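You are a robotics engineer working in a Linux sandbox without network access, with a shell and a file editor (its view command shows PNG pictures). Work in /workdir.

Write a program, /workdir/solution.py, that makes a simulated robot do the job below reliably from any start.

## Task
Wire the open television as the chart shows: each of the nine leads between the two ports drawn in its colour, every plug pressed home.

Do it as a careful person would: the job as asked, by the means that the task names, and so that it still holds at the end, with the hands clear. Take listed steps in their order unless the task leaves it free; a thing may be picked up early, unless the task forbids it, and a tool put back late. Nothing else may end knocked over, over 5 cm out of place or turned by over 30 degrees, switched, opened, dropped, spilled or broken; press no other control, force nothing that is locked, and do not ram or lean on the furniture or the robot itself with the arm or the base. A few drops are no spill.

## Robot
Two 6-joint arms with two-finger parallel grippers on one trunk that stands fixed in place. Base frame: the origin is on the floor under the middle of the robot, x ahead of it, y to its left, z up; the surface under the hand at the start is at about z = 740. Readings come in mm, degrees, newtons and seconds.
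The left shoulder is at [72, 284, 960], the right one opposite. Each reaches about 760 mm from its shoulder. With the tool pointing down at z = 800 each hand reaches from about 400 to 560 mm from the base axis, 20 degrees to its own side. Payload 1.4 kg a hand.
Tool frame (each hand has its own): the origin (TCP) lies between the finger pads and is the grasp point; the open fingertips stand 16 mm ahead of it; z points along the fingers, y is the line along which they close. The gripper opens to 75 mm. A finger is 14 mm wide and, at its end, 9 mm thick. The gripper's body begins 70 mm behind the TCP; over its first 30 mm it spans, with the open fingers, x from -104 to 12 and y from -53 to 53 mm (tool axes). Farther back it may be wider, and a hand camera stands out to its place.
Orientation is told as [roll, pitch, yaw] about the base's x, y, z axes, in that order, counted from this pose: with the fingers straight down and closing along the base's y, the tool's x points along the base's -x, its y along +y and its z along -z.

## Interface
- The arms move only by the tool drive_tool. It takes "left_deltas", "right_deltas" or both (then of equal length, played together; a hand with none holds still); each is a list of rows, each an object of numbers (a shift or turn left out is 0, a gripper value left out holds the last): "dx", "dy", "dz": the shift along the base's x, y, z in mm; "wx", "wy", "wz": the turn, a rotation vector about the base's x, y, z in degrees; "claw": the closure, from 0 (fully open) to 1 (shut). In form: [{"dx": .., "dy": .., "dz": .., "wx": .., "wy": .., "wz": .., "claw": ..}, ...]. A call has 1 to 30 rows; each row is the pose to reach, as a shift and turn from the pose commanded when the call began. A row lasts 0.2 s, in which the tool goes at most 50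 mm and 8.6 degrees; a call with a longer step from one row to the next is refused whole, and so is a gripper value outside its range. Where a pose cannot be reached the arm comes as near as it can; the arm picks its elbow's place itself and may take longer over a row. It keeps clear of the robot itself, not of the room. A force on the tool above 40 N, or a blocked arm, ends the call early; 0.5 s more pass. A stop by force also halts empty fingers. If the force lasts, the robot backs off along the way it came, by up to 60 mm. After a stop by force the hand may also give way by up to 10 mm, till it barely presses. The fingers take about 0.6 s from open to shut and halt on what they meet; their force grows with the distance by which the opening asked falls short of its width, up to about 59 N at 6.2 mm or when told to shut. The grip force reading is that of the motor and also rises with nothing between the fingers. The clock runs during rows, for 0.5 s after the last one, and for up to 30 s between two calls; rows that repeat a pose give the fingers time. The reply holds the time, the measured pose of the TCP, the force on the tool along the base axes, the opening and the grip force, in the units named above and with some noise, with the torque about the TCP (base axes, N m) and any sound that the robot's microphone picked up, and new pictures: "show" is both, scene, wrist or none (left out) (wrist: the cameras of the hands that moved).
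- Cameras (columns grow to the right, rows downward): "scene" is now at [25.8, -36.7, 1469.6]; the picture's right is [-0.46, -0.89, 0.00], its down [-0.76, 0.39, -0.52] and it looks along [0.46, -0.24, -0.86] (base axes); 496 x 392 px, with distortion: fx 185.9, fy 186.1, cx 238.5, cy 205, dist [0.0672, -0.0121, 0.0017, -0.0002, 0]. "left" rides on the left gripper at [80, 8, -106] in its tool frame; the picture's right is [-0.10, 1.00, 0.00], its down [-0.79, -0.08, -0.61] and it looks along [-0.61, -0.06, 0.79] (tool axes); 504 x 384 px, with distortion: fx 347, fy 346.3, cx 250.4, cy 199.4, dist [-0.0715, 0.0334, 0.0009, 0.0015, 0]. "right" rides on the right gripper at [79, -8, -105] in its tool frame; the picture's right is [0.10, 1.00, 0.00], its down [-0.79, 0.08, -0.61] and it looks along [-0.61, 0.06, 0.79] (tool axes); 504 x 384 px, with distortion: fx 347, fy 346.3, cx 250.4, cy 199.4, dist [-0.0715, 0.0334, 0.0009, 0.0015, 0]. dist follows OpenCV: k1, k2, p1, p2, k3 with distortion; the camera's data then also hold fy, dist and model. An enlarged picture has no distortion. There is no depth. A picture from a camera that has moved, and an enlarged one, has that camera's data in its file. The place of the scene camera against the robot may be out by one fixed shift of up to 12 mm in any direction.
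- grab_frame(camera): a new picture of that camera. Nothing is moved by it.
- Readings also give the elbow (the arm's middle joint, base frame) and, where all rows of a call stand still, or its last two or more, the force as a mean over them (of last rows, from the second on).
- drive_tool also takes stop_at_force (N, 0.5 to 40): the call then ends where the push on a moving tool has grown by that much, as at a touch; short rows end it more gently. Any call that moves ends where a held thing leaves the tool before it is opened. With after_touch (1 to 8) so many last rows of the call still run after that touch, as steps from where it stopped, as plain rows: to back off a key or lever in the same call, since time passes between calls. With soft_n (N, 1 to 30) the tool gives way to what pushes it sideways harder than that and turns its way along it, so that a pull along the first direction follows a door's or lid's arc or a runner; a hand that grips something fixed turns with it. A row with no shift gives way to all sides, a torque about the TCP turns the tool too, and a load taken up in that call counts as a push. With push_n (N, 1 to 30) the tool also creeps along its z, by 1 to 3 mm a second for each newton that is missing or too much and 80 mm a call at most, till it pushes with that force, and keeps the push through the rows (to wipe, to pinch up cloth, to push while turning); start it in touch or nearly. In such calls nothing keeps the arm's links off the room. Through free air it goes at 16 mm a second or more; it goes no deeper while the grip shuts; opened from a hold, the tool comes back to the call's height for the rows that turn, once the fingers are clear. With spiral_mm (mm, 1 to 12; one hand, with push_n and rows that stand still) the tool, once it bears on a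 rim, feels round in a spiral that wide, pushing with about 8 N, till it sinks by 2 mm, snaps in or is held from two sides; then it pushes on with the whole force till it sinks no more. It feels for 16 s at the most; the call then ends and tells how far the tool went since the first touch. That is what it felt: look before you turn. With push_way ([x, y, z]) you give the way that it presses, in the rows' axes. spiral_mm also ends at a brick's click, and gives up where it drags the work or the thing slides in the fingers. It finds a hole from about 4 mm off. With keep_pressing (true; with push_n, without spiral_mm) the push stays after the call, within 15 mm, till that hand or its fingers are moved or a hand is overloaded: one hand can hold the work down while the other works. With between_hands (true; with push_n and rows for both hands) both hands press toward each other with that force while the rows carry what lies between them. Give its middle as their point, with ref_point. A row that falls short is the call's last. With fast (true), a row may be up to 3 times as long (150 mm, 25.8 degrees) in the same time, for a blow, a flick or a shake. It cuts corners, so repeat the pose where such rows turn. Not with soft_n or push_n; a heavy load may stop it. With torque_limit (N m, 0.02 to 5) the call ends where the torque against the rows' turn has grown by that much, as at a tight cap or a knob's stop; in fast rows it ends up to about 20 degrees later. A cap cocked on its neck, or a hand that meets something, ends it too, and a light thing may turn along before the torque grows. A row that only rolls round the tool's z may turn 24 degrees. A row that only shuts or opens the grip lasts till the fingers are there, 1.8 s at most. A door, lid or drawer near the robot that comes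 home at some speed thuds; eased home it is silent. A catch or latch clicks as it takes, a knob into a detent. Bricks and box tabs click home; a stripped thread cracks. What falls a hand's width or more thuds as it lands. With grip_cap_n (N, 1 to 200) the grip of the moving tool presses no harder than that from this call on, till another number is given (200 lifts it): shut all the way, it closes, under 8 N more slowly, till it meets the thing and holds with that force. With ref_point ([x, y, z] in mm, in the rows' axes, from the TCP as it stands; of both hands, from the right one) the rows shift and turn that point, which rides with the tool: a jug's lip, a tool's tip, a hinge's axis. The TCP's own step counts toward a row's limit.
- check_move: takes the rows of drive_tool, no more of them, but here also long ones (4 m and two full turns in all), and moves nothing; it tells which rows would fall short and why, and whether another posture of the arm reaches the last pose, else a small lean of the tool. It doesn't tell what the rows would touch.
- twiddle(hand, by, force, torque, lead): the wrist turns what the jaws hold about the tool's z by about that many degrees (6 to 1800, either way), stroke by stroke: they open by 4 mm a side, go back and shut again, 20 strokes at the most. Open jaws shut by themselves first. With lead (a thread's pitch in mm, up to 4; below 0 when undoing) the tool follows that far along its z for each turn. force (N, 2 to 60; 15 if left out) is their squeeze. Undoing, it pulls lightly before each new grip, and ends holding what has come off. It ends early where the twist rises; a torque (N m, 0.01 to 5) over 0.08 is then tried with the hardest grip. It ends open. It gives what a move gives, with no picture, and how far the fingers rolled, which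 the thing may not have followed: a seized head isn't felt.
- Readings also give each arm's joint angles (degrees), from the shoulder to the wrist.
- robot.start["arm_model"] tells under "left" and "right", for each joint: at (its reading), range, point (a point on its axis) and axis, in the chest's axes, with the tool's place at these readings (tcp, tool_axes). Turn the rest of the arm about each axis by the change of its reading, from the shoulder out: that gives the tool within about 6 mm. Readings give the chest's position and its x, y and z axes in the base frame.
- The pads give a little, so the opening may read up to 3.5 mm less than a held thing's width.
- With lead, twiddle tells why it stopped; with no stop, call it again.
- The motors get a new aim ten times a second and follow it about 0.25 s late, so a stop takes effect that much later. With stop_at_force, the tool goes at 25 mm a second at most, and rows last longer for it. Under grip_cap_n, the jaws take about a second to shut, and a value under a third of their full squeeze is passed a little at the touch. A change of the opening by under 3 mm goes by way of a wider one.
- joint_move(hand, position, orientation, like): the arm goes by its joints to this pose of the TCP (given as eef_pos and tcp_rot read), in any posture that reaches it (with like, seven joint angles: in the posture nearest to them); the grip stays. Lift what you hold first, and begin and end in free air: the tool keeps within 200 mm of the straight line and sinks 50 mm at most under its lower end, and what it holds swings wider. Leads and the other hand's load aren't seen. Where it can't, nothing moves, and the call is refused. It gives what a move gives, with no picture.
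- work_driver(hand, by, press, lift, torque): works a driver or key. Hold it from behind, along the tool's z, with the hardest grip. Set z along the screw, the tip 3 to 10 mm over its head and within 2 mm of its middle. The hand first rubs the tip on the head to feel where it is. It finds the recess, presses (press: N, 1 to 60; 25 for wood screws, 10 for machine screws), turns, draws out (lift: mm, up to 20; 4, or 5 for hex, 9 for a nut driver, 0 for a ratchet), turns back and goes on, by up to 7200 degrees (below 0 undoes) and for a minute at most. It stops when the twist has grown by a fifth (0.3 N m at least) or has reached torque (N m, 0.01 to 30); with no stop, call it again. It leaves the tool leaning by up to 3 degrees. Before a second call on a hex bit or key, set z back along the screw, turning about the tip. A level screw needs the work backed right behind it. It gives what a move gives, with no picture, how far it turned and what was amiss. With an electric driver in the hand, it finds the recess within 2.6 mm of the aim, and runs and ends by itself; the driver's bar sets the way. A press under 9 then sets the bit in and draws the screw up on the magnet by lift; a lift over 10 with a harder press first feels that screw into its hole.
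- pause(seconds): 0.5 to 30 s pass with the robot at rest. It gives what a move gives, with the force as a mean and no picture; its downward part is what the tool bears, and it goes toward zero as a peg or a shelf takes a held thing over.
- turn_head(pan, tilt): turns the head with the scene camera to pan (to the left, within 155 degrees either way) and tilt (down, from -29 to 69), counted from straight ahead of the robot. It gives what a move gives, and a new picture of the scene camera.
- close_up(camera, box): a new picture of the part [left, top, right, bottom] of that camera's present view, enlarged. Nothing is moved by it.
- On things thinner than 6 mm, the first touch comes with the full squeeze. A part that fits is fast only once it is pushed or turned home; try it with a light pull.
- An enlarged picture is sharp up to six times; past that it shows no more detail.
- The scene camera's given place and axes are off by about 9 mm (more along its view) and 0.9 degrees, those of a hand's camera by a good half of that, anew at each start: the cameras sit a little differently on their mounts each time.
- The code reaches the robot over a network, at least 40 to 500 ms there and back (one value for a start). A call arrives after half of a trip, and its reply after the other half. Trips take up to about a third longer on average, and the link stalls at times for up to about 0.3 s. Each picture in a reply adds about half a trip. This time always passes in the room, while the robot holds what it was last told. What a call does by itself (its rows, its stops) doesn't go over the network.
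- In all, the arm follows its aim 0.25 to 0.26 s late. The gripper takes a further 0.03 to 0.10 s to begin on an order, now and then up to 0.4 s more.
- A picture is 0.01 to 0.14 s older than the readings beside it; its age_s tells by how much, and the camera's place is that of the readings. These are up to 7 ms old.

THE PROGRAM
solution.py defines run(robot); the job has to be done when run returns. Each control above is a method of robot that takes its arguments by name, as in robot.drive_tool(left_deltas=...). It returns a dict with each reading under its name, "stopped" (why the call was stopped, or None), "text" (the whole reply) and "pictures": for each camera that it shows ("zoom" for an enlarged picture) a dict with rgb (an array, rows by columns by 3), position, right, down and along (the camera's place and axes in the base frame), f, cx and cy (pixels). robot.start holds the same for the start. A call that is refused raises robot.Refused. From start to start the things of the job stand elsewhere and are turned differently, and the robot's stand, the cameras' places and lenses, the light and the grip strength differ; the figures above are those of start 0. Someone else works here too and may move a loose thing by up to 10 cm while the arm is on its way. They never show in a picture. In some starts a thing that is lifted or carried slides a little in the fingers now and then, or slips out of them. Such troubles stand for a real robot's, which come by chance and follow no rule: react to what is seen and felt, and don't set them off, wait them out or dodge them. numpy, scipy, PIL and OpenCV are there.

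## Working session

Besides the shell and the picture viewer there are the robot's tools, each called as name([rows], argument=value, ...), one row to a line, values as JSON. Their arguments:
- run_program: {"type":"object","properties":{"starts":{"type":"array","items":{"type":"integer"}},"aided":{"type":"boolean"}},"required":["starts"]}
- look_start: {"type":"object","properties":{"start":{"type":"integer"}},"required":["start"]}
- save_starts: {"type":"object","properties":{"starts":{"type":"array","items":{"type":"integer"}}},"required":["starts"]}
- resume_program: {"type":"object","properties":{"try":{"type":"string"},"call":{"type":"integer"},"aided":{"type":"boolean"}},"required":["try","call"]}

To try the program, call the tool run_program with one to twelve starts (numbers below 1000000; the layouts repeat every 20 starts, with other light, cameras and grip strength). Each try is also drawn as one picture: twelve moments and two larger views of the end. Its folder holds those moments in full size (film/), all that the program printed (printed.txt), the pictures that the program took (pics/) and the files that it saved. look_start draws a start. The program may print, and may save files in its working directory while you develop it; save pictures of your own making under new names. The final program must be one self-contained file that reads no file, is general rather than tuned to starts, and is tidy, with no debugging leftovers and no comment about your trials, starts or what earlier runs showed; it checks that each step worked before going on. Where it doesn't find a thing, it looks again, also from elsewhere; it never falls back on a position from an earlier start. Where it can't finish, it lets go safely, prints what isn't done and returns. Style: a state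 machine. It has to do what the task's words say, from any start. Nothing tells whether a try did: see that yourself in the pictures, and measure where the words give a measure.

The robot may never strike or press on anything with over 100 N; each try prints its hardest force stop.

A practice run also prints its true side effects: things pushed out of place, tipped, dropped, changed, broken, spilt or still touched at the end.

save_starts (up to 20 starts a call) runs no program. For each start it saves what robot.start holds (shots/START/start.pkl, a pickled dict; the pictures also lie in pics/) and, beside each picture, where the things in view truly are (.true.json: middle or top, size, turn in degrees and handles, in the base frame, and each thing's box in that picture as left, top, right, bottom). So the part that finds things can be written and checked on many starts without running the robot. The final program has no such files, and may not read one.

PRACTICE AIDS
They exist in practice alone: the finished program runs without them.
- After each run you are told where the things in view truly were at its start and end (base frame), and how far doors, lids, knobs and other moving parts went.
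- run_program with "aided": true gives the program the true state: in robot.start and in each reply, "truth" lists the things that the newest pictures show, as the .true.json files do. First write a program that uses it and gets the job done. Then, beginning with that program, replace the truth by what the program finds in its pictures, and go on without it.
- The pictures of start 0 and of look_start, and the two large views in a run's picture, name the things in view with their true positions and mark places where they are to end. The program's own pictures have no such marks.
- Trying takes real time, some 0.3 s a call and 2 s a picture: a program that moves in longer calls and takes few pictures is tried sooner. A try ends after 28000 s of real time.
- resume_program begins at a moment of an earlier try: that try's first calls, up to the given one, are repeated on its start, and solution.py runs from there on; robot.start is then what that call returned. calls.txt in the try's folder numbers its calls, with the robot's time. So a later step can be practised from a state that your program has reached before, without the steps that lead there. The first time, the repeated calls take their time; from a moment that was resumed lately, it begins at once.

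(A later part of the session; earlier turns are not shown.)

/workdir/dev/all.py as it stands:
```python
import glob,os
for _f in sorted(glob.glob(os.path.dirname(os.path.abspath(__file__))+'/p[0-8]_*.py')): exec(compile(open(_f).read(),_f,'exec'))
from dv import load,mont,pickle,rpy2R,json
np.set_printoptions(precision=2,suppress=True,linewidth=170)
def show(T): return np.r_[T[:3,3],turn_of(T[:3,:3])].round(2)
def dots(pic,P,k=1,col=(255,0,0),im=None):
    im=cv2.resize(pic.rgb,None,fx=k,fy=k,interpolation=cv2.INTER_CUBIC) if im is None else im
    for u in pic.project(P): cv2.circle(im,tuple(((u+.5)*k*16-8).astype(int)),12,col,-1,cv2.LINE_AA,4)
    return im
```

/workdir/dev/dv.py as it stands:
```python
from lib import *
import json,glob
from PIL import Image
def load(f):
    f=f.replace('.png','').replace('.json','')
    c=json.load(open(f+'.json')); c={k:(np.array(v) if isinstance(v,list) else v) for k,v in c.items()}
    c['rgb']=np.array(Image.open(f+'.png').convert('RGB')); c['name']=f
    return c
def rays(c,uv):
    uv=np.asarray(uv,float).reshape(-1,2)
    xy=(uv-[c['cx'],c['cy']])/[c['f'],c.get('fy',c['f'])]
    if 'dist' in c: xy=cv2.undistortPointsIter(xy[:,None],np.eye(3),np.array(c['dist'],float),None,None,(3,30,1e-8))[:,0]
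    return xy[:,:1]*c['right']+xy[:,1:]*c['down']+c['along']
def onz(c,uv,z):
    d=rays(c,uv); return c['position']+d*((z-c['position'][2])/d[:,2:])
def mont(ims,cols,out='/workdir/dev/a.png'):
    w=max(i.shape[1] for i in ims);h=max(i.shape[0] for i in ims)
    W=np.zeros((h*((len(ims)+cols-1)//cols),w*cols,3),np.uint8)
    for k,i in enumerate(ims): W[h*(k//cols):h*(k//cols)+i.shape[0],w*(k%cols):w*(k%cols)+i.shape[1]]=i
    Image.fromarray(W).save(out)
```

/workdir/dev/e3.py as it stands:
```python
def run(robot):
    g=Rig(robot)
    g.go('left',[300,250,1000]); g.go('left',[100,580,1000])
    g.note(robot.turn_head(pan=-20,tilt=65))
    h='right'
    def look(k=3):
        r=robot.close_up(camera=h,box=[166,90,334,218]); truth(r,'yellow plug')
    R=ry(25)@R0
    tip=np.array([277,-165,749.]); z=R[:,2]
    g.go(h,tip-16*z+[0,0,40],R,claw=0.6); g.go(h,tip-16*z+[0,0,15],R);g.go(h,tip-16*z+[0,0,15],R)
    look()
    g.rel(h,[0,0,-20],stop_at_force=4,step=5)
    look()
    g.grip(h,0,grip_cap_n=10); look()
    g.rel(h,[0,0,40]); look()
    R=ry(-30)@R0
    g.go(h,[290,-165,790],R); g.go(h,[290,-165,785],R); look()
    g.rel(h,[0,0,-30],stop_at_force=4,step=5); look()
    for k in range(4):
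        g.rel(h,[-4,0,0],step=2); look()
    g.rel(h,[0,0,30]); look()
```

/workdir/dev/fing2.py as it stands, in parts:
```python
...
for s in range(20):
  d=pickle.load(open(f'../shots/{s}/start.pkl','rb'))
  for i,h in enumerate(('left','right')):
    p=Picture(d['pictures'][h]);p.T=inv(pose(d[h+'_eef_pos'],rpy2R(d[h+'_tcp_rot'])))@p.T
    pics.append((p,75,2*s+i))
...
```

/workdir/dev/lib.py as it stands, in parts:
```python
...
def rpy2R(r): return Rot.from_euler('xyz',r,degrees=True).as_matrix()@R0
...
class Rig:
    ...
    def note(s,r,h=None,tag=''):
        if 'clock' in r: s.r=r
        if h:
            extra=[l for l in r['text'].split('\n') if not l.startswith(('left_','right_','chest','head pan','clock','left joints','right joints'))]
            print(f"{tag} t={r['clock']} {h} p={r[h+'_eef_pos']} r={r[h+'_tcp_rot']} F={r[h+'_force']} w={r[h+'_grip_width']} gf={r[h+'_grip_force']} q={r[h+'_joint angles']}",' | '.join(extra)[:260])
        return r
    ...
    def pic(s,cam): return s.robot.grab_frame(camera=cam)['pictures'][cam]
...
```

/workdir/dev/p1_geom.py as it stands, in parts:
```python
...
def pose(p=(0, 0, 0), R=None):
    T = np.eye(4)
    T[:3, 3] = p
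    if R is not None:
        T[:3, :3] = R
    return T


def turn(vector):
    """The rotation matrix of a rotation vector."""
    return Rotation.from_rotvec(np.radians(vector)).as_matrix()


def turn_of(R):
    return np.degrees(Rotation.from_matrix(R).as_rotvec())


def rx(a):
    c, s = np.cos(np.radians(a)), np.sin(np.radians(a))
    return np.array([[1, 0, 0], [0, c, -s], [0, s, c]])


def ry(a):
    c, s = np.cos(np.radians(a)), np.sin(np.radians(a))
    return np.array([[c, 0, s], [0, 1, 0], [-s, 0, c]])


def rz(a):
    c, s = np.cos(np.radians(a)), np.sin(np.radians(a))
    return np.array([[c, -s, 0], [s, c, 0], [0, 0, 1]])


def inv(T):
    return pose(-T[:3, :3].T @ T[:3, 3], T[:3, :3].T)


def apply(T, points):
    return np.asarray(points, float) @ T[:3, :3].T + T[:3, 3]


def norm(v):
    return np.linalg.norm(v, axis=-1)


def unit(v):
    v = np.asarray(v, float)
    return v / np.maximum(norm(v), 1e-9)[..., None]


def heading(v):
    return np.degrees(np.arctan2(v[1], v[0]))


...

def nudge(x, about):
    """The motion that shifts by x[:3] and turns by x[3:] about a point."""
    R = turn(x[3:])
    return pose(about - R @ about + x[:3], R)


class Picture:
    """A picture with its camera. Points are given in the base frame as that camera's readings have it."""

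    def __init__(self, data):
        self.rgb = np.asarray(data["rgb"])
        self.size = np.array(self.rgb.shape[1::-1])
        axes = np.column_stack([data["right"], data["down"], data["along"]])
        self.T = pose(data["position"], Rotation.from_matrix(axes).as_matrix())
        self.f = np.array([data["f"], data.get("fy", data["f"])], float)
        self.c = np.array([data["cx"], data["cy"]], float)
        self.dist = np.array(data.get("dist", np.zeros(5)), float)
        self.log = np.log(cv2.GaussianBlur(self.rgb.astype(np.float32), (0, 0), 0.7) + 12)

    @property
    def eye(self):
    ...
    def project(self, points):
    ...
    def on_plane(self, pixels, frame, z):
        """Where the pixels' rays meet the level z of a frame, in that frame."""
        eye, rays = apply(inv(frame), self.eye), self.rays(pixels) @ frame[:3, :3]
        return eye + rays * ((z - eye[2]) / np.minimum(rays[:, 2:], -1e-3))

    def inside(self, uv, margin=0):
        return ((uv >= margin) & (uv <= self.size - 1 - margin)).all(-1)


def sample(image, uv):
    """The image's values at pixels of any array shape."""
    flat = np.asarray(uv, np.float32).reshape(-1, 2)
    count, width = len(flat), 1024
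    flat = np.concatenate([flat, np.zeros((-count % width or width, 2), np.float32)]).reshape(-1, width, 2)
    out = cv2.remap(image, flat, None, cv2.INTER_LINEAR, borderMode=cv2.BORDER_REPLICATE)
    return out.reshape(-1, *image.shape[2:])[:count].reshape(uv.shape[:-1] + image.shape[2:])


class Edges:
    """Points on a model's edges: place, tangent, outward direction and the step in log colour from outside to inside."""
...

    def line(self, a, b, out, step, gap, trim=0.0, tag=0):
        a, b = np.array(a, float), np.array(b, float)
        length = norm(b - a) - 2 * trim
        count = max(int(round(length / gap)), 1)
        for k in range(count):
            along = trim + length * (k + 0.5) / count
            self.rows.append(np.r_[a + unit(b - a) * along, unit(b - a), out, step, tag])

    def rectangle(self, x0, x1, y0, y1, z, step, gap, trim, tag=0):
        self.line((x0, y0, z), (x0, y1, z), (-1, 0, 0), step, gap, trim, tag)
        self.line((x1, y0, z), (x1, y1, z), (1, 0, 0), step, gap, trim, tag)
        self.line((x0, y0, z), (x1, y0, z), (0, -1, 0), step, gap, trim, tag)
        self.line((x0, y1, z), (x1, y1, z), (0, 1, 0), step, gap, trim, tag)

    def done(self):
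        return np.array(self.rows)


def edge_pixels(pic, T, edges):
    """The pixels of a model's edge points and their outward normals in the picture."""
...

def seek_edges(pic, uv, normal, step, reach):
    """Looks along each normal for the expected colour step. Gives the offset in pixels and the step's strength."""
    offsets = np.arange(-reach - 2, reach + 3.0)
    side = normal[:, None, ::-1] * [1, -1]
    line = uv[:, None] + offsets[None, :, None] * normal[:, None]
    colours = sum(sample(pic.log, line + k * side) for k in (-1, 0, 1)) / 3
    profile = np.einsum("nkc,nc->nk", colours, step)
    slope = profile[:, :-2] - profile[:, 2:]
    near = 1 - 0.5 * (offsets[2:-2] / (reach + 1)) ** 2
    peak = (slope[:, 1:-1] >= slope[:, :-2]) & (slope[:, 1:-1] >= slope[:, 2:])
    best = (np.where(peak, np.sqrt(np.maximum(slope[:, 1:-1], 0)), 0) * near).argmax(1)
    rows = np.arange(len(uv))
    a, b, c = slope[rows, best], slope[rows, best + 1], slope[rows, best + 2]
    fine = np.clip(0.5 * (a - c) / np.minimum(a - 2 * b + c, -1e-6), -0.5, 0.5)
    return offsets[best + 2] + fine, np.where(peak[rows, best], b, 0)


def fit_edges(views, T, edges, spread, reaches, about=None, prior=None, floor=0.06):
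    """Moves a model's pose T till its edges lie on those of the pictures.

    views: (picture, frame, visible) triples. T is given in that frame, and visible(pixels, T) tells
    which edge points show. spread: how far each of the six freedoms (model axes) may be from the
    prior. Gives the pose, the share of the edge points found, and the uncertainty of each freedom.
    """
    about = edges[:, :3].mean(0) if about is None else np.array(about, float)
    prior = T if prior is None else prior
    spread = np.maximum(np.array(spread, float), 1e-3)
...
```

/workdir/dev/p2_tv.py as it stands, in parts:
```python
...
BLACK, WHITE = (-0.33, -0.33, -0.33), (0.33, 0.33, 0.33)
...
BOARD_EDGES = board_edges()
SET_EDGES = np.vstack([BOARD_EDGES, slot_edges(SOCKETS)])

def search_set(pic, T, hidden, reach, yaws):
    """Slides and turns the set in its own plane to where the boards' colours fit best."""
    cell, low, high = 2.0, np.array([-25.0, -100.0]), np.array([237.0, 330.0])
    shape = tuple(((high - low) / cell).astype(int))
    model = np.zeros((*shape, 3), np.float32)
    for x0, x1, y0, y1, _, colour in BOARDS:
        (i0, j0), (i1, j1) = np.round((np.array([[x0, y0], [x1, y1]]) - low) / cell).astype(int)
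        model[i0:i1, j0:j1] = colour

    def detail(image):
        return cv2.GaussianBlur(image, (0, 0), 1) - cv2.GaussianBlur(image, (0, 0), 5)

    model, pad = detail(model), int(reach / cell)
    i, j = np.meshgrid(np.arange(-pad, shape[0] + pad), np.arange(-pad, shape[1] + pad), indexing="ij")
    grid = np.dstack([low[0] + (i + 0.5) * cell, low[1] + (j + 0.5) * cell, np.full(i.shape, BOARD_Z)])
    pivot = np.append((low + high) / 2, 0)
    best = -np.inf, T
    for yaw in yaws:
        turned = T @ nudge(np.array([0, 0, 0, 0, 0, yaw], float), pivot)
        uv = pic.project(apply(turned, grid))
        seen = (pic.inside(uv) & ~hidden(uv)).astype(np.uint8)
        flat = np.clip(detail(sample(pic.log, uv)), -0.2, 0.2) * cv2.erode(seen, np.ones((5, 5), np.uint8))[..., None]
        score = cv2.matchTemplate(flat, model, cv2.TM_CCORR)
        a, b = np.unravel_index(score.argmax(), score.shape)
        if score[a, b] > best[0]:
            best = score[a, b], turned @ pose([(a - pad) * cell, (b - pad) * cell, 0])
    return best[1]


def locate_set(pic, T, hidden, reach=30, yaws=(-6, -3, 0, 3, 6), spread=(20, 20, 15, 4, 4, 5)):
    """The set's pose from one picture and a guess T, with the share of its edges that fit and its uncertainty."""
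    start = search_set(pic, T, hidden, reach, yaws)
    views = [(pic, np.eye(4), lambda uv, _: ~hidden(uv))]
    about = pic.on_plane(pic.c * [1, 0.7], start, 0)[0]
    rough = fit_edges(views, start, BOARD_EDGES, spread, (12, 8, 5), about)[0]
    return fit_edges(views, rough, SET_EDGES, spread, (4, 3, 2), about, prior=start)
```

View /workdir/dev/a.png

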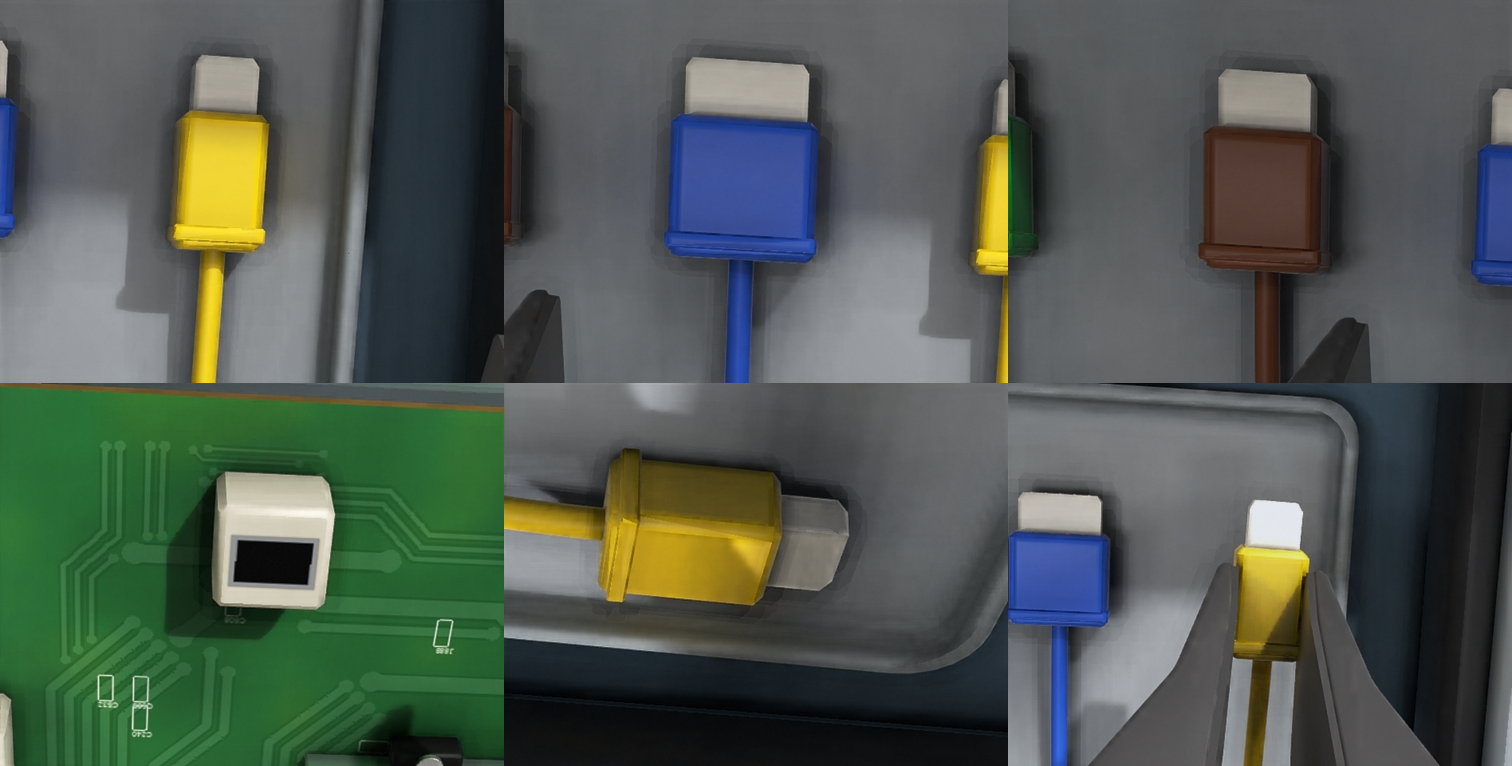

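```bash
cd /workdir/dev; python - <<'E'
s=open('p1_geom.py').read()
old=s[s.index('def seek_edges'):s.index('def fit_edges')]
new='''def contrast(change, step):
    """How strongly a change of log colour goes the expected way; with a step of zero, any way counts."""
    return np.where(step.any(-1), (change * step).sum(-1), 0.5 * norm(change))


def seek_edges(pic, uv, normal, step, reach):
    """Looks along each normal for the expected colour step. Gives the offset in pixels and the step's strength."""
    offsets = np.arange(-reach - 2, reach + 3.0)
    side = normal[:, None, ::-1] * [1, -1]
    line = uv[:, None] + offsets[None, :, None] * normal[:, None]
    colours = sum(sample(pic.log, line + k * side) for k in (-1, 0, 1)) / 3
    slope = contrast(colours[:, :-2] - colours[:, 2:], step[:, None])
    near = 1 - 0.5 * (offsets[2:-2] / (reach + 1)) ** 2
    peak = (slope[:, 1:-1] >= slope[:, :-2]) & (slope[:, 1:-1] >= slope[:, 2:])
    best = (np.where(peak, np.sqrt(np.maximum(slope[:, 1:-1], 0)), 0) * near).argmax(1)
    rows = np.arange(len(uv))
    a, b, c = slope[rows, best], slope[rows, best + 1], slope[rows, best + 2]
    fine = np.clip(0.5 * (a - c) / np.minimum(a - 2 * b + c, -1e-6), -0.5, 0.5)
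    return offsets[best + 2] + fine, np.where(peak[rows, best], b, 0)


def score_shifts(pic, T, edges, shifts, gap, cap=0.3):
    """How well a model's edges fit the picture at each shift of its pose T, probing a gap of pixels to both sides."""
    normal = edge_pixels(pic, T, edges)[1]
    uv = pic.project(apply(T, edges[:, :3]) + shifts[:, None])
    change = sample(pic.log, uv - gap * normal) - sample(pic.log, uv + gap * normal)
    return (np.clip(contrast(change, edges[:, 9:12]), -cap, cap) * pic.inside(uv)).mean(1) / cap


'''
s=s.replace(old,new)
s=s.replace('''def nudge(''','''def lattice(*axes):
    """All combinations of the given values, one to a row."""
    return np.stack(np.meshgrid(*axes, indexing="ij"), -1).reshape(-1, len(axes)).astype(float)


def span(reach, step):
    return np.arange(-round(reach / step), round(reach / step) + 1) * step


def nudge(''')
s=s.replace('''"""A picture with its camera. Points are given in the base frame as that camera's readings have it."""''','''"""A picture with its camera, whose pose is T."""''')
s=s.replace('''        self.log = np.log(cv2.GaussianBlur(self.rgb.astype(np.float32), (0, 0), 0.7) + 12)
''','''        self.log = np.log(cv2.GaussianBlur(self.rgb.astype(np.float32), (0, 0), 0.7) + 12)
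        self.mask = np.zeros(self.rgb.shape[:2], np.uint8)
''')
s=s.replace('''        return ((uv >= margin) & (uv <= self.size - 1 - margin)).all(-1)
''','''        return ((uv >= margin) & (uv <= self.size - 1 - margin)).all(-1)

    def hide(self, points, margin=0):
        """Marks what lies behind the convex body of these points as not to be used."""
        hull = cv2.convexHull(np.round(self.project(points)).astype(np.int32))
        cv2.fillConvexPoly(self.mask, hull, 1)
        if margin:
            cv2.polylines(self.mask, [hull], True, 1, 2 * margin)

    def shows(self, uv, margin=0):
        return self.inside(uv, margin) & (sample(self.mask, uv) == 0)
''')
old=s[s.index('def fit_edges'):]
new='''def fit_edges(pic, T, edges, spread, reaches, about=None, prior=None, floor=0.06):
    """Moves a model's pose T till its edges lie on those of the picture.

    spread: how far each of the six freedoms (in the model's axes, turns about a point) may be from
    the prior. Gives the pose, the share of the edge points that fit, and each freedom's uncertainty.
    """
    about = edges[:, :3].mean(0) if about is None else np.array(about, float)
    prior = T if prior is None else prior
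    spread = np.maximum(np.array(spread, float), 1e-3)
    share, doubt = 0.0, spread
    for reach in reaches:
        uv, normal = edge_pixels(pic, T, edges)
        use = pic.shows(uv, 3)
        if use.sum() < 6:
            return T, 0.0, spread
        uv, normal, part = uv[use], normal[use], edges[use]
        miss, strength = seek_edges(pic, uv, normal, part[:, 9:12], reach)
        moved = [pic.project(apply(T @ nudge(d, about), part[:, :3])) for d in 0.05 * np.eye(6)]
        J = np.stack([((m - uv) * normal).sum(1) / 0.05 for m in moved], 1)
        weight = np.clip(strength / floor - 1, 0, 1)
        away = inv(prior) @ T
        away = np.r_[apply(away, about) - about, turn_of(away[:3, :3])]
        x, noise = np.zeros(6), max(reach / 2.5, 1.0)
        for scale in (2.0, 1.4, 1.0, 0.7, 0.5, 0.5):
            w = weight / (1 + ((miss - J @ x) / (scale * noise)) ** 2) ** 2 / noise ** 2
            H = J.T @ (J * w[:, None]) + np.diag(spread ** -2.0)
            x = np.linalg.solve(H, J.T @ (w * miss) - away / spread ** 2)
        T = T @ nudge(x, about)
        share = float((weight * (abs(miss - J @ x) < 1.5 * noise)).mean())
        doubt = np.sqrt(np.diag(np.linalg.inv(H)))
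    return T, share, doubt
'''
s=s.replace(old,new)
s=s.replace("trim=0.0, tag=0):","trim=0.0):").replace("out, step, tag])","out, step])").replace("gap, trim, tag=0)","gap, trim)").replace("gap, trim, tag)","gap, trim)")
open('p1_geom.py','w').write(s)
s=open('p2_tv.py').read()
s=s.replace("def search_set(pic, T, hidden, reach, yaws)","def search_set(pic, T, reach, yaws)").replace("(pic.inside(uv) & ~hidden(uv))","pic.shows(uv)")
s=s[:s.index('def locate_set')]+'''def locate_set(pic, T, reach=30, yaws=(-6, -3, 0, 3, 6), spread=(20, 20, 15, 4, 4, 5)):
    """The set's pose from one picture and a guess T, with the share of its edges that fit and its uncertainty."""
    start = search_set(pic, T, reach, yaws)
    about = pic.on_plane(pic.c * [1, 0.7], start, 0)[0]
    rough = fit_edges(pic, start, BOARD_EDGES, spread, (12, 8, 5), about)[0]
    return fit_edges(pic, rough, SET_EDGES, spread, (4, 3, 2), about, prior=start)
'''
open('p2_tv.py','w').write(s)
E
cat > p3_plug.py <<'E'


# ---------------------------------------------------------------- plugs
# A plug's frame: the origin at the tip of its tongue, z the way it goes in, y along its width.

TONGUE, PLUG_LENGTH, PLUG_THICKNESS = 7.0, 24.0, 9.0
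COLOURS = {
    "yellow": (225, 195, 45), "blue": (45, 75, 175), "brown": (100, 55, 40),
    "green": (35, 135, 55), "white": (200, 200, 198), "pink": (215, 95, 150),
    "purple": (115, 50, 170), "red": (190, 35, 35), "orange": (220, 105, 30),
}


def chroma(log):
    return log - np.mean(log, axis=-1, keepdims=True)


def hue_of(colour):
    """The direction in log colour in which a lead stands out."""
    return np.array(WHITE) if colour == "white" else unit(chroma(np.log(np.array(COLOURS[colour]) + 12.0)))


def slab(x, y, z, bevel=0.0):
    """The corners of a level rectangle about the z axis, with its corners cut off."""
    return np.vstack([lattice([-x, x], [bevel - y, y - bevel], [z]), lattice([bevel - x, x - bevel], [-y, y], [z])])


def plug_parts(width):
    """The corners of a plug's body, collar and tongue."""
    x, y = PLUG_THICKNESS / 2, width / 2
    body = np.vstack([slab(x - 0.7, y - 0.7, -7), slab(x, y, -7.7, 0.7), slab(x, y, -23.3, 0.7), slab(x - 0.7, y - 0.7, -24)])
    collar = np.vstack([slab(x + 0.3, y + 0.3, -22, 0.3), slab(x + 0.3, y + 0.3, -23.3, 0.3)])
    tongue = np.vstack([slab(2.5, y - 1.5, -7), slab(2.5, y - 1.5, -1.2), slab(1.7, y - 2.3, 0)])
    return body, collar, tongue


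def plug_edges(pic, T, colour, width, gap=1.0):
    """The outline of a plug as the picture's camera sees it at the pose T."""
    eye = apply(inv(T), pic.eye)
    parts = plug_parts(width)
    pixels = [pic.project(apply(T, part)).astype(np.float32) for part in parts]
    rings = [cv2.convexHull(uv, returnPoints=False)[:, 0] for uv in pixels]
    from_behind = eye[2] < -TONGUE
    covers = ([1] if from_behind else [1, 2], [0], [0] if from_behind else [])
    hue, rows = hue_of(colour), []
    for k, (part, ring) in enumerate(zip(parts, rings)):
        for a, b in zip(part[ring], part[np.roll(ring, -1)]):
            count = int(norm(b - a) / gap - 0.2)
            out = unit(np.cross(b - a, a - eye))
            out = out * np.sign(out @ (a - part.mean(0)))
            for point in a + np.outer(np.arange(count) + 0.5, b - a) / max(count, 1):
                uv = pic.project(apply(T, point))
                within = [cv2.pointPolygonTest(pixels[j][rings[j]], tuple(uv), False) > 0 for j in range(3)]
                if any(within[j] for j in covers[k]) or (point[2] < -21 and abs(point[1]) < 2.5):
                    continue
                step = hue if k < 2 else -hue * within[0]
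                if colour == "white" and (k == 2 or within[2]):
                    step = np.zeros(3)
                rows.append(np.r_[point, unit(b - a), out, step])
    return np.array(rows)


def fit_plug(pic, guesses, shifts, colour, width, spread):
    """Tries each pose at each shift and refines the best ones. Gives the pose, how well it fits (0 to 1) and its doubt."""
    scale = pic.f[0] / norm(guesses[0][:3, 3] - pic.eye)
    ranked = []
    for T in guesses:
        edges = plug_edges(pic, T, colour, width, 1.5)
        edges = edges[pic.shows(pic.project(apply(T, edges[:, :3]))) | (edges[:, 2] > -TONGUE)]
        score = score_shifts(pic, T, edges, shifts, max(0.8 * scale, 1.2))
        ranked.append((score.max(), pose(shifts[score.argmax()]) @ T))
    ranked.sort(key=lambda item: -item[0])
    best = None
    for _, start in ranked[:3]:
        T = start
        for reach in (1.2, 0.7, 0.35):
            edges = plug_edges(pic, T, colour, width)
            T, share, doubt = fit_edges(pic, T, edges, spread, [max(round(reach * scale), 2)] * 2, (0, 0, -12), start, 0.04)
        if best is None or share > best[1]:
            best = T, share, doubt
    return best
E
cat > p4_hand.py <<'E'


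# ---------------------------------------------------------------- the hand and the arm's reach

DOWN = np.diag([-1.0, 1.0, -1.0])  # the tool's axes with the fingers straight down
SIDES = {"left": 1, "right": -1}
OPENING = 75.0
FINGERTIP = 16.0
FINGER = np.array([  # the corners of a finger in the tool frame, y counted from its inner face
    (6.75, 0, 16), (6.75, 2.25, 16), (7.2, 6.7, -10.9), (7.9, 21.4, -47.8), (-7.3, 0, 16), (-44.3, 0, -35.3),
    (-7.3, 2.25, 16), (6.4, 23, -57.3), (6.4, 0, -57.3), (-60, 0, -57.3), (-60, 10, -57.3), (7.2, 0, -10.9),
])
PALM = lattice([-104, 14], [-62, 62], [-100, -57])
JOINT_LOW = np.array([-148, -88, 13.8, -88, 2, -118.0])
JOINT_HIGH = np.array([173, 118, 175, 88, 178, 118.0])


def finger(side, opening):
    return (FINGER + [0, opening / 2, 0]) * [1, side, 1]


def finger_edges(opening):
    edges = Edges()
    for side in (-1, 1):
        tip, outer, knee, shoulder, back, rear = finger(side, opening)[:6]
        edges.line(outer, knee, (0, side, 0), BLACK, 3, 1.5)
        edges.line(knee, knee + 0.75 * (shoulder - knee), (0, side, 0), BLACK, 4, 3)
        edges.line(tip, outer, (1, 0, 1), BLACK, 0.55)
        edges.line(back, back + 0.6 * (rear - back), (0, -side, 0), BLACK, 5, 2)
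    return edges.done()


def find_mount(pic, tool, opening):
    """The hand camera's pose in the tool frame, from where the open fingers show in its picture."""
    edges = finger_edges(opening)
    shifts = lattice(span(16, 1), span(10, 1), span(17, 1))
    best = shifts[score_shifts(pic, tool, edges, shifts @ tool[:3, :3].T, 1.5).argmax()]
    T, share, _ = fit_edges(pic, tool @ pose(best), edges, (4, 4, 4, 0.4, 0.4, 0.4), (3, 2, 2))
    return inv(T) @ pic.T, share


def joints_for(hand, T):
    """The six joint angles that give the tool this pose in the base frame, or None."""
    s, R = SIDES[hand], T[:3, :3]
    wrist = T[:3, 3] - 166.3 * R[:, 2] - 44 * R[:, 0] - [60, 300 * s, 960]
    yaw = heading(wrist)
    z = rz(-yaw) @ R[:, 2]
    pitch, lean = np.degrees(np.arctan2(-z[0], -z[2])), np.degrees(np.arcsin(np.clip(z[1], -1, 1)))
    roll = heading((rx(-lean) @ ry(-pitch) @ rz(-yaw) @ R @ DOWN)[:, 0])
    joint = rz(-yaw) @ wrist + ry(pitch) @ [0, 0, 74] - [20, 0, 0]
    upper, fore = 264, np.hypot(245, 60)
    cosine = (joint @ joint - upper ** 2 - fore ** 2) / (2 * upper * fore)
    if abs(cosine) > 1:
        return None
    bend = np.arccos(cosine)
    shoulder = np.degrees(np.arctan2(joint[0], joint[2]) - np.arctan2(fore * np.sin(bend), upper + fore * cosine))
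    elbow = np.degrees(bend + np.arctan2(60, 245))
    return np.array([-s * yaw, shoulder, elbow, pitch - shoulder - elbow + 180, 90 + s * lean, s * roll])


def joint_margin(hand, T):
    """How many degrees the joint nearest to its end has left at this pose."""
    q = joints_for(hand, T)
    return -90.0 if q is None else float(np.minimum(q - JOINT_LOW, JOINT_HIGH - q).min())
E
cat > t.py <<'E'
from all import *
import time
M={}
for s in range(20):
  d=pickle.load(open(f'../shots/{s}/start.pkl','rb'))
  for h in ('left','right'):
    p=Picture(d['pictures'][h]);tool=pose(d[h+'_eef_pos'],rpy2R(d[h+'_tcp_rot']));t=time.time()
    m,sh=find_mount(p,tool,d[h+'_grip_width']);M[s,h]=m,inv(tool)@p.T
    print(s,h[0],show(m)[:3],round(sh,2),end=' | ')
  print(round(time.time()-t,2))
ims=[]
for f,col,w,yaw in (('011_start0/pics/026','yellow',11,0),('011_start0/pics/027','blue',18,0),('011_start0/pics/028','brown',14,0),('011_start0/pics/042','yellow',11,0)):
    p=Picture(load(f'../runs/{f}_zoom'));c=p.on_plane([250,170],np.eye(4),741)[0];t=time.time()
    G=[pose(c,rz(a)@ry(-90))@pose([0,0,12]) for a in (-8,0,8)]
    T,sh,d=fit_plug(p,G,lattice(span(10,1),span(10,1),[-8,0,8]),col,w,(10,10,10,3,3,3))
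    print(T[:3,3],turn_of(T[:3,:3]@ry(90)),sh,d,time.time()-t)
    ims.append(dots(p,apply(T,plug_edges(p,T,col,w)[:,:3]))[:300,100:400])
for f,col,w,op,a0 in (('007_start0/pics/015','yellow',11,10,65),('005_start0/pics/021','white',18,16.6,90)):
    p=Picture(load(f'../runs/{f}_zoom'));p.T=M[0,'right'][0];t=time.time()
    G=[pose([0,0,12],ry(a))@pose([0,0,12]) for a in a0+span(20,10)]
    T,sh,d=fit_plug(p,G,lattice(span(12,1),span(1,1),span(10,1)),col,w,(5,1,5,2,10,2))
    print(apply(T,[0,0,-12]),turn_of(T[:3,:3]),sh,d,time.time()-t)
    ims.append(dots(p,apply(T,plug_edges(p,T,col,w)[:,:3]))[:300,100:400])
mont([cv2.resize(i,None,fx=1.6,fy=1.6) for i in ims],3)
E
python t.py
```

```text
0 l [  85.54    7.79 -105.44] 0.83 | 0 r [  82.96   -8.85 -117.23] 0.91 | 0.44
1 l [  84.54    6.55 -108.55] 1.0 | 1 r [  84.22   -6.71 -107.61] 0.88 | 0.4
2 l [ 82.88   3.67 -99.39] 0.96 | 2 r [  80.39  -12.1  -101.04] 0.94 | 0.34
3 l [  79.91   10.21 -111.85] 0.94 | 3 r [ 75.71  -2.68 -95.32] 1.0 | 0.33
4 l [  81.24    6.81 -110.33] 0.95 | 4 r [  82.66  -11.76 -102.52] 0.99 | 0.35
5 l [ 76.02   3.38 -98.04] 0.98 | 5 r [ 75.9   -2.24 -99.05] 0.97 | 0.33
6 l [  81.99    7.61 -108.04] 1.0 | 6 r [ 66.    -5.74 -89.3 ] 0.85 | 0.32
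7 l [ 68.76   7.27 -94.66] 0.98 | 7 r [  87.67   -5.99 -108.57] 0.98 | 0.34
8 l [ 72.42   9.48 -99.57] 1.0 | 8 r [  82.75   -5.57 -113.58] 0.79 | 0.32
9 l [  72.41    9.6  -100.39] 0.96 | 9 r [  83.75   -8.84 -104.55] 1.0 | 0.35
10 l [  76.49    3.28 -103.14] 0.87 | 10 r [  82.2    -7.71 -104.61] 0.8 | 0.31
11 l [  85.35    4.37 -112.53] 0.98 | 11 r [  78.1   -10.88 -108.47] 0.94 | 0.32
12 l [ 79.58   4.97 -99.29] 1.0 | 12 r [  77.8    -8.65 -103.15] 1.0 | 0.33
13 l [  79.59    8.31 -104.84] 0.9 | 13 r [  76.14   -3.2  -107.47] 1.0 | 0.32
14 l [  80.81   11.6  -103.69] 0.85 | 14 r [  77.43   -8.78 -111.07] 1.0 | 0.34
15 l [  89.18   10.98 -111.45] 0.96 | 15 r [  77.31   -6.08 -105.26] 0.84 | 0.39
16 l [  79.74    4.78 -104.58] 0.98 | 16 r [ 77.85  -8.33 -99.37] 0.79 | 0.32
17 l [  70.75    6.69 -101.37] 0.98 | 17 r [  78.58   -6.61 -104.48] 0.94 | 0.38
18 l [  75.78    5.22 -101.97] 0.94 | 18 r [  79.29   -7.91 -102.48] 0.98 | 0.4
19 l [  81.8     9.88 -102.9 ] 0.96 | 19 r [  83.22   -8.37 -109.06] 0.99 | 0.37
[ 256.9  -167.19  729.84] [ 1.95 -0.26  2.26] 0.875 [0.94 0.07 0.08 0.28 1.02 0.74] 0.24619007110595703
[ 258.36 -202.95  736.56] [-1.21  2.36  1.64] 0.9464285714285714 [0.54 0.03 0.04 0.13 0.6  0.6 ] 0.290236234664917
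[ 259.29 -238.26  737.15] [-2.09  2.45  2.15] 0.6877882299148217 [0.73 0.15 0.06 0.35 0.78 1.63] 0.2583596706390381
[ 263.44 -153.45  733.44] [-1.4   2.66  2.66] 0.8182684324617411 [0.46 0.46 0.07 0.6  0.62 2.05] 0.27957653999328613
[ 1.08  0.83 22.19] [ 2.43 61.92 -2.06] 0.6024096385542169 [0.94 0.06 0.09 0.36 2.01 0.92] 0.3195176124572754
[-12.68  -0.63   1.39] [  0.43 107.75   1.  ] 0.39972808103538254 [0.61 0.07 0.88 0.39 3.6  0.91] 0.3648087978363037
```

View /workdir/dev/a.png

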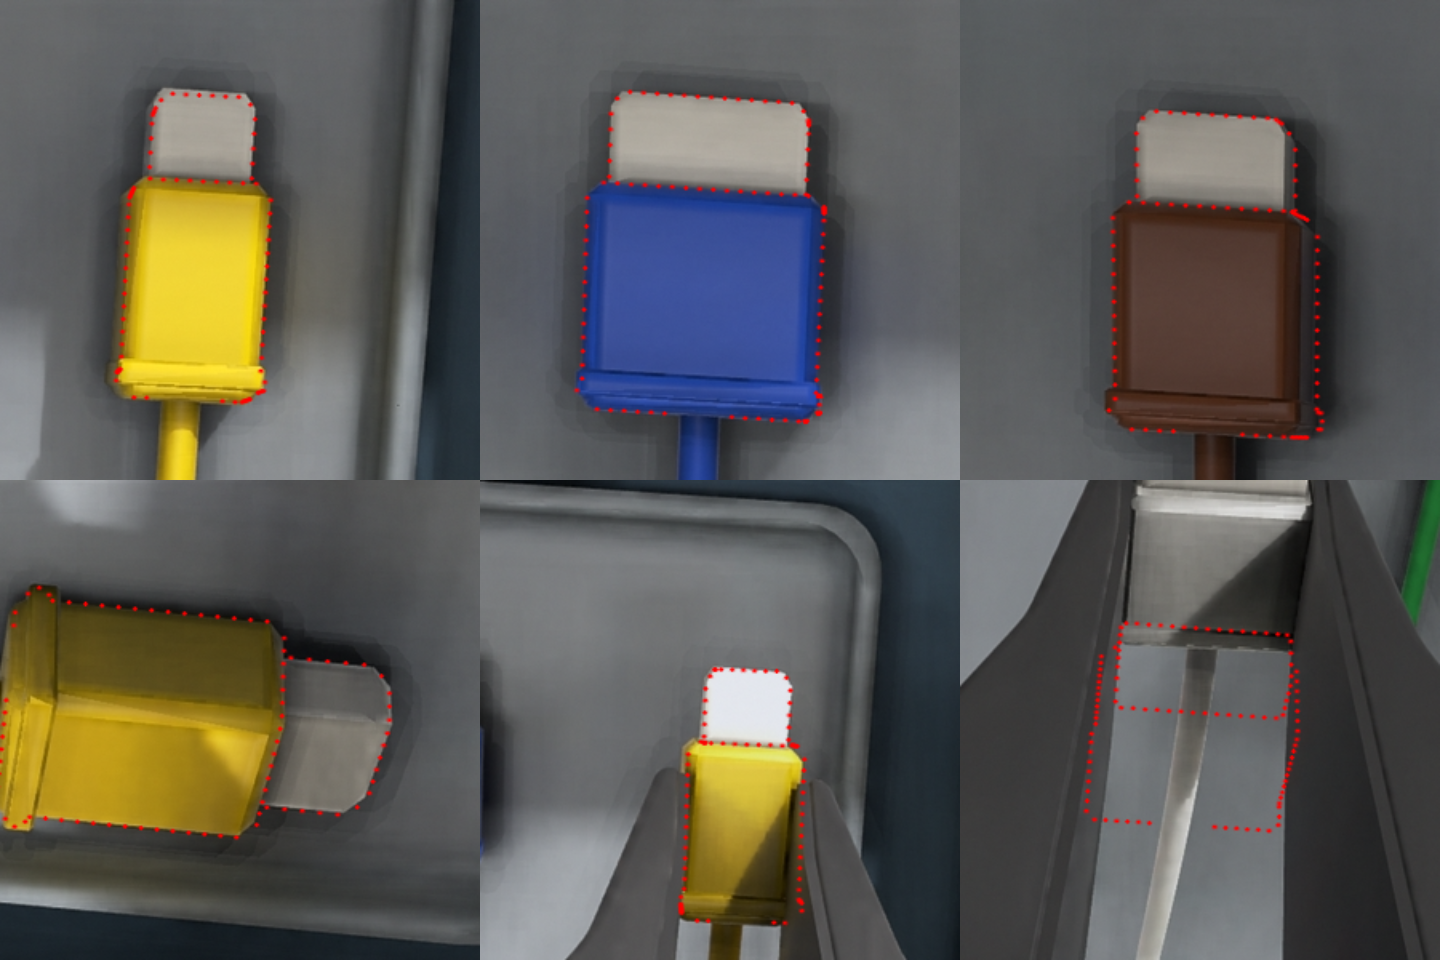

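```bash
cd /workdir/dev; cat > p5_arm.py <<'E'


# ---------------------------------------------------------------- moving and looking

class Rig:
    """The robot, its latest readings, and the pose of its base in the set's frame."""

    def __init__(self, robot):
        self.robot, self.reply, self.base = robot, robot.start, np.eye(4)
        self.arms = {name: Arm(self, name) for name in SIDES}

    def call(self, control, **arguments):
        reply = getattr(self.robot, control)(**arguments)
        if "clock" in reply:
            self.reply = reply
        return reply

    def picture(self, camera, box=None):
        """A new picture, enlarged if a box is given, with its camera as the robot reads it."""
        if box is None:
            return Picture(self.call("grab_frame", camera=camera)["pictures"][camera])
        return Picture(self.call("close_up", camera=camera, box=[int(round(v)) for v in box])["pictures"]["zoom"])


def box_round(pic, points, most=6.0):
    """The part of a picture, in its proportions, that holds these points."""
    uv = pic.project(points)
    low, high = uv.min(0), uv.max(0)
    half = pic.size / 2 * np.clip(((high - low) / pic.size).max(), 1 / most, 1)
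    centre = np.clip((low + high) / 2, half, pic.size - half)
    return np.r_[centre - half, centre + half]


class Arm:
    """One arm. Its poses are in the set's frame: the readings, corrected by what its camera saw last."""

    def __init__(self, rig, name):
        self.rig, self.name = rig, name
        self.shift, self.tilt = np.zeros(3), np.eye(3)
        self.camera = Picture(rig.reply["pictures"][name])
        self.told_mount = inv(self.read()) @ self.camera.T
        self.mount, self.mount_share = find_mount(self.camera, self.read(), self.get("grip_width"))

    def get(self, reading):
        return np.array(self.rig.reply[f"{self.name}_{reading}"], float)

    def read(self):
        return pose(self.get("eef_pos"), Rotation.from_euler("xyz", self.get("tcp_rot"), degrees=True).as_matrix() @ DOWN)

    def corrected(self, read):
        return self.rig.base @ pose(read[:3, 3] + self.shift, self.tilt @ read[:3, :3])

    def as_read(self, T):
        T = inv(self.rig.base) @ T
        return pose(T[:3, 3] - self.shift, self.tilt.T @ T[:3, :3])

    def tool(self):
        return self.corrected(self.read())

    def look(self, points=None):
        """A picture of the hand's camera, enlarged round the points if any are given, with the hand masked."""
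        self.camera.T = self.tool() @ self.mount
        pic = self.rig.picture(self.name, None if points is None else box_round(self.camera, points))
        tool = self.corrected(pic.T @ inv(self.told_mount))
        pic.T = tool @ self.mount
        for side in (-1, 1):
            pic.hide(apply(tool, finger(side, self.get("grip_width"))), int(pic.f[0] / 170))
        pic.hide(apply(tool, PALM))
        return pic

    def correct(self, motion):
        """Takes it that the tool's true pose is this motion of the one believed so far."""
        true, read = inv(self.rig.base) @ motion @ self.tool(), self.read()
        self.shift, self.tilt = true[:3, 3] - read[:3, 3], true[:3, :3] @ read[:3, :3].T

    def sight_set(self, held=None):
        """Corrects the readings by a picture of the set. Gives the picture, or None if the set didn't fit."""
        pic = self.look()
        if held is not None:
            pic.hide(apply(self.tool() @ held, plug_parts(18)[0]), 2)
        T, share, doubt = locate_set(pic, np.eye(4))
        log("sight", show(inv(self.tool()) @ inv(T) @ self.tool()), round(share, 2), doubt)
        if share < 0.6:
            return None
        self.correct(inv(T))
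        pic.T = inv(T) @ pic.T
        return pic

    def drive(self, rows, **options):
        reply = self.rig.call("drive_tool", **{f"{self.name}_deltas": rows}, **options)
        log("  drive", self, len(rows), options, reply)
        return reply

    def move(self, *goals, opening=None, step=40.0, rest=0, **options):
        """Goes through the poses along straight lines."""
        start = last = self.read()
        steps = []
        for goal in map(self.as_read, goals):
            shift, spin = goal[:3, 3] - last[:3, 3], turn_of(goal[:3, :3] @ last[:3, :3].T)
            count = int(max(norm(shift) / step, norm(spin) / 7.5)) + 1
            steps += [pose(last[:3, 3] + k * shift, turn(k * spin) @ last[:3, :3]) for k in np.arange(1, count + 1) / count]
            last = goal
        steps += [last] * rest
        while steps:
            batch, steps = steps[:30], steps[30:]
            rows = [dict(zip(("dx", "dy", "dz", "wx", "wy", "wz"),
                             map(float, np.r_[T[:3, 3] - start[:3, 3], turn_of(T[:3, :3] @ start[:3, :3].T)]))) for T in batch]
            if opening is not None:
                rows[0]["claw"] = 1 - opening / OPENING
            reply, start = self.drive(rows, **options), batch[-1]
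            if reply["stopped"]:
                break
        return reply

    def shift_by(self, shift, **options):
        return self.move(pose(shift) @ self.tool(), **options)

    def grip(self, opening, force=None):
        self.drive([{"claw": 1 - opening / OPENING}], **({} if force is None else {"grip_cap_n": force}))
        return self.get("grip_width")
E
cat > p0_dbg.py <<'E'
import numpy as np
np.set_printoptions(precision=1,suppress=True,linewidth=200)
def show(T): return np.r_[T[:3,3],turn_of(T[:3,:3])].round(1)
def showd(T): return np.r_[T[:3,3],turn_of(T[:3,:3]@DOWN)].round(1)
def log(*a):
    if a[0]=='  drive':
        _,arm,n,o,r=a
        extra=[l for l in r['text'].split('\n') if not l.startswith(('left_','right_','chest','head pan','clock','left joints','right joints')) and l.strip()]
        print(f"  {arm.name[0]} t={r['clock']:.0f} n={n}",showd(arm.tool()),'F',arm.get('force'),'w',arm.get('grip_width'),arm.get('grip_force'),' | '.join(extra)[:200])
    else: print(*a)
def truth(r,name):
    print('   truth',[(t['centre'],t['yaw'],t.get('tilt')) for t in r.get('truth',[]) if t['name']==name])
E
cat > mk.sh <<'E'
#!/bin/bash
cd /workdir/dev; cat p[0-8]_*.py "$@" > ../solution.py; python -c "import ast;ast.parse(open('../solution.py').read())"
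E
chmod +x mk.sh
cat > ecommon.py <<'E'

def setup(robot):
    rig=Rig(robot);L,R=rig.arms['left'],rig.arms['right']
    L.move(pose([300,250,1000],DOWN),pose([100,580,1000],DOWN))
    rig.call('turn_head',pan=-5,tilt=62)
    pic=rig.picture('scene')
    T,share,d=locate_set(pic,pose([270,-20,780]),reach=120,yaws=span(12,3),spread=(20,20,10,1,1,5))
    print('set',show(T),share);rig.base=inv(T)
    return rig,L,R
def held(arm,col,w,a0,da=20,z0=14):
    tool=arm.tool()
    pic=arm.look(apply(tool,lattice([-14,22],[-16,16],[2,34])))
    truth(arm.rig.last,col+' plug')
    pic.T=arm.mount;pic.mask[:]=0
    G=[pose([0,0,z0],ry(a))@pose([0,0,15.5]) for a in a0+span(da,10)]
    T,sh,d=fit_plug(pic,G,lattice(span(8,1),span(1,1),span(8,1)),col,w,(5,1,5,2,10,2))
    print('held: body',apply(T,[0,0,-15.5]),'tip',T[:3,3],'rot',turn_of(T[:3,:3]),round(sh,2),'world',showd(tool@T))
    return T
_call=Rig.call
def call(self,control,**k):
    self.last=_call(self,control,**k);return self.last
Rig.call=call
def pick(arm,P,col,w,lean=25,force=10):
    # P: plug pose guess
    def grasp(P):
        a=P[:3,2]*[1,1,0];yaw=heading(-a)
        R=rz(yaw)@ry(lean)@DOWN
        return pose(apply(P,[0,0,-15.5]),R)@pose([0,0,-FINGERTIP+1.5])
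    arm.move(pose([0,0,50])@grasp(P),opening=w+16)
    for h,reach in ((50,22),(18,6)):
        pic=arm.look(apply(P,lattice([0],[-reach-12,reach+12],[-24-reach,reach])))
        G=[pose(P[:3,3],rz(a)@P[:3,:3]) for a in (-6,0,6)]
        P,sh,d=fit_plug(pic,G,lattice(span(reach,1.),span(reach,1.),[-8,0,8] if h>20 else [0]),col,w,(10,10,10,3,3,3))
        print('plug',P[:3,3],heading(P[:3,2]),round(sh,2));truth(arm.rig.last,col+' plug')
        arm.move(pose([0,0,16 if h>20 else 10])@grasp(P))
    arm.move(pose([0,0,10])@grasp(P))
    arm.move(pose([0,0,-8])@grasp(P),step=5,stop_at_force=4)
    arm.grip(0,force)
    arm.shift_by([0,0,60])
E
cat > e8.py <<'E'
def run(robot):
    rig,L,R=setup(robot)
    R.move(pose([100,0,110],DOWN));R.sight_set()
    P=inv(pose([256,-20,780],rz(1.3)))@pose([262,-165,748],ry(-90))
    pick(R,P,'yellow',11)
    H=held(R,'yellow',11,65)
    S=np.array([70,6,0.])
    lean=ry(-15)@DOWN
    def tip_at(p,Rm): return pose(np.array(p)-Rm@H[:3,3],Rm)
    R.move(pose([60,-60,90],lean),tip_at(S+[14,0,30],lean));R.sight_set(H)
    H=held(R,'yellow',11,65)
    R.move(tip_at(S+[15,0,8],lean));R.sight_set(H)
    R.move(tip_at(S+[14,0,0],lean))
    R.move(tip_at(S+[14,0,-6],lean),step=3,stop_at_force=4);R.sight_set(H)
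    R.grip(0,4)
    a=65
    for k in range(7):
        R.shift_by([-4,0,1],step=2)
        H=held(R,'yellow',11,a);a=turn_of(H[:3,:3])[1]
    R.shift_by([5,0,0]);R.shift_by([0,0,30])
    H=held(R,'yellow',11,a)
E
./mk.sh ecommon.py e8.py
```

```text
(no output)
```

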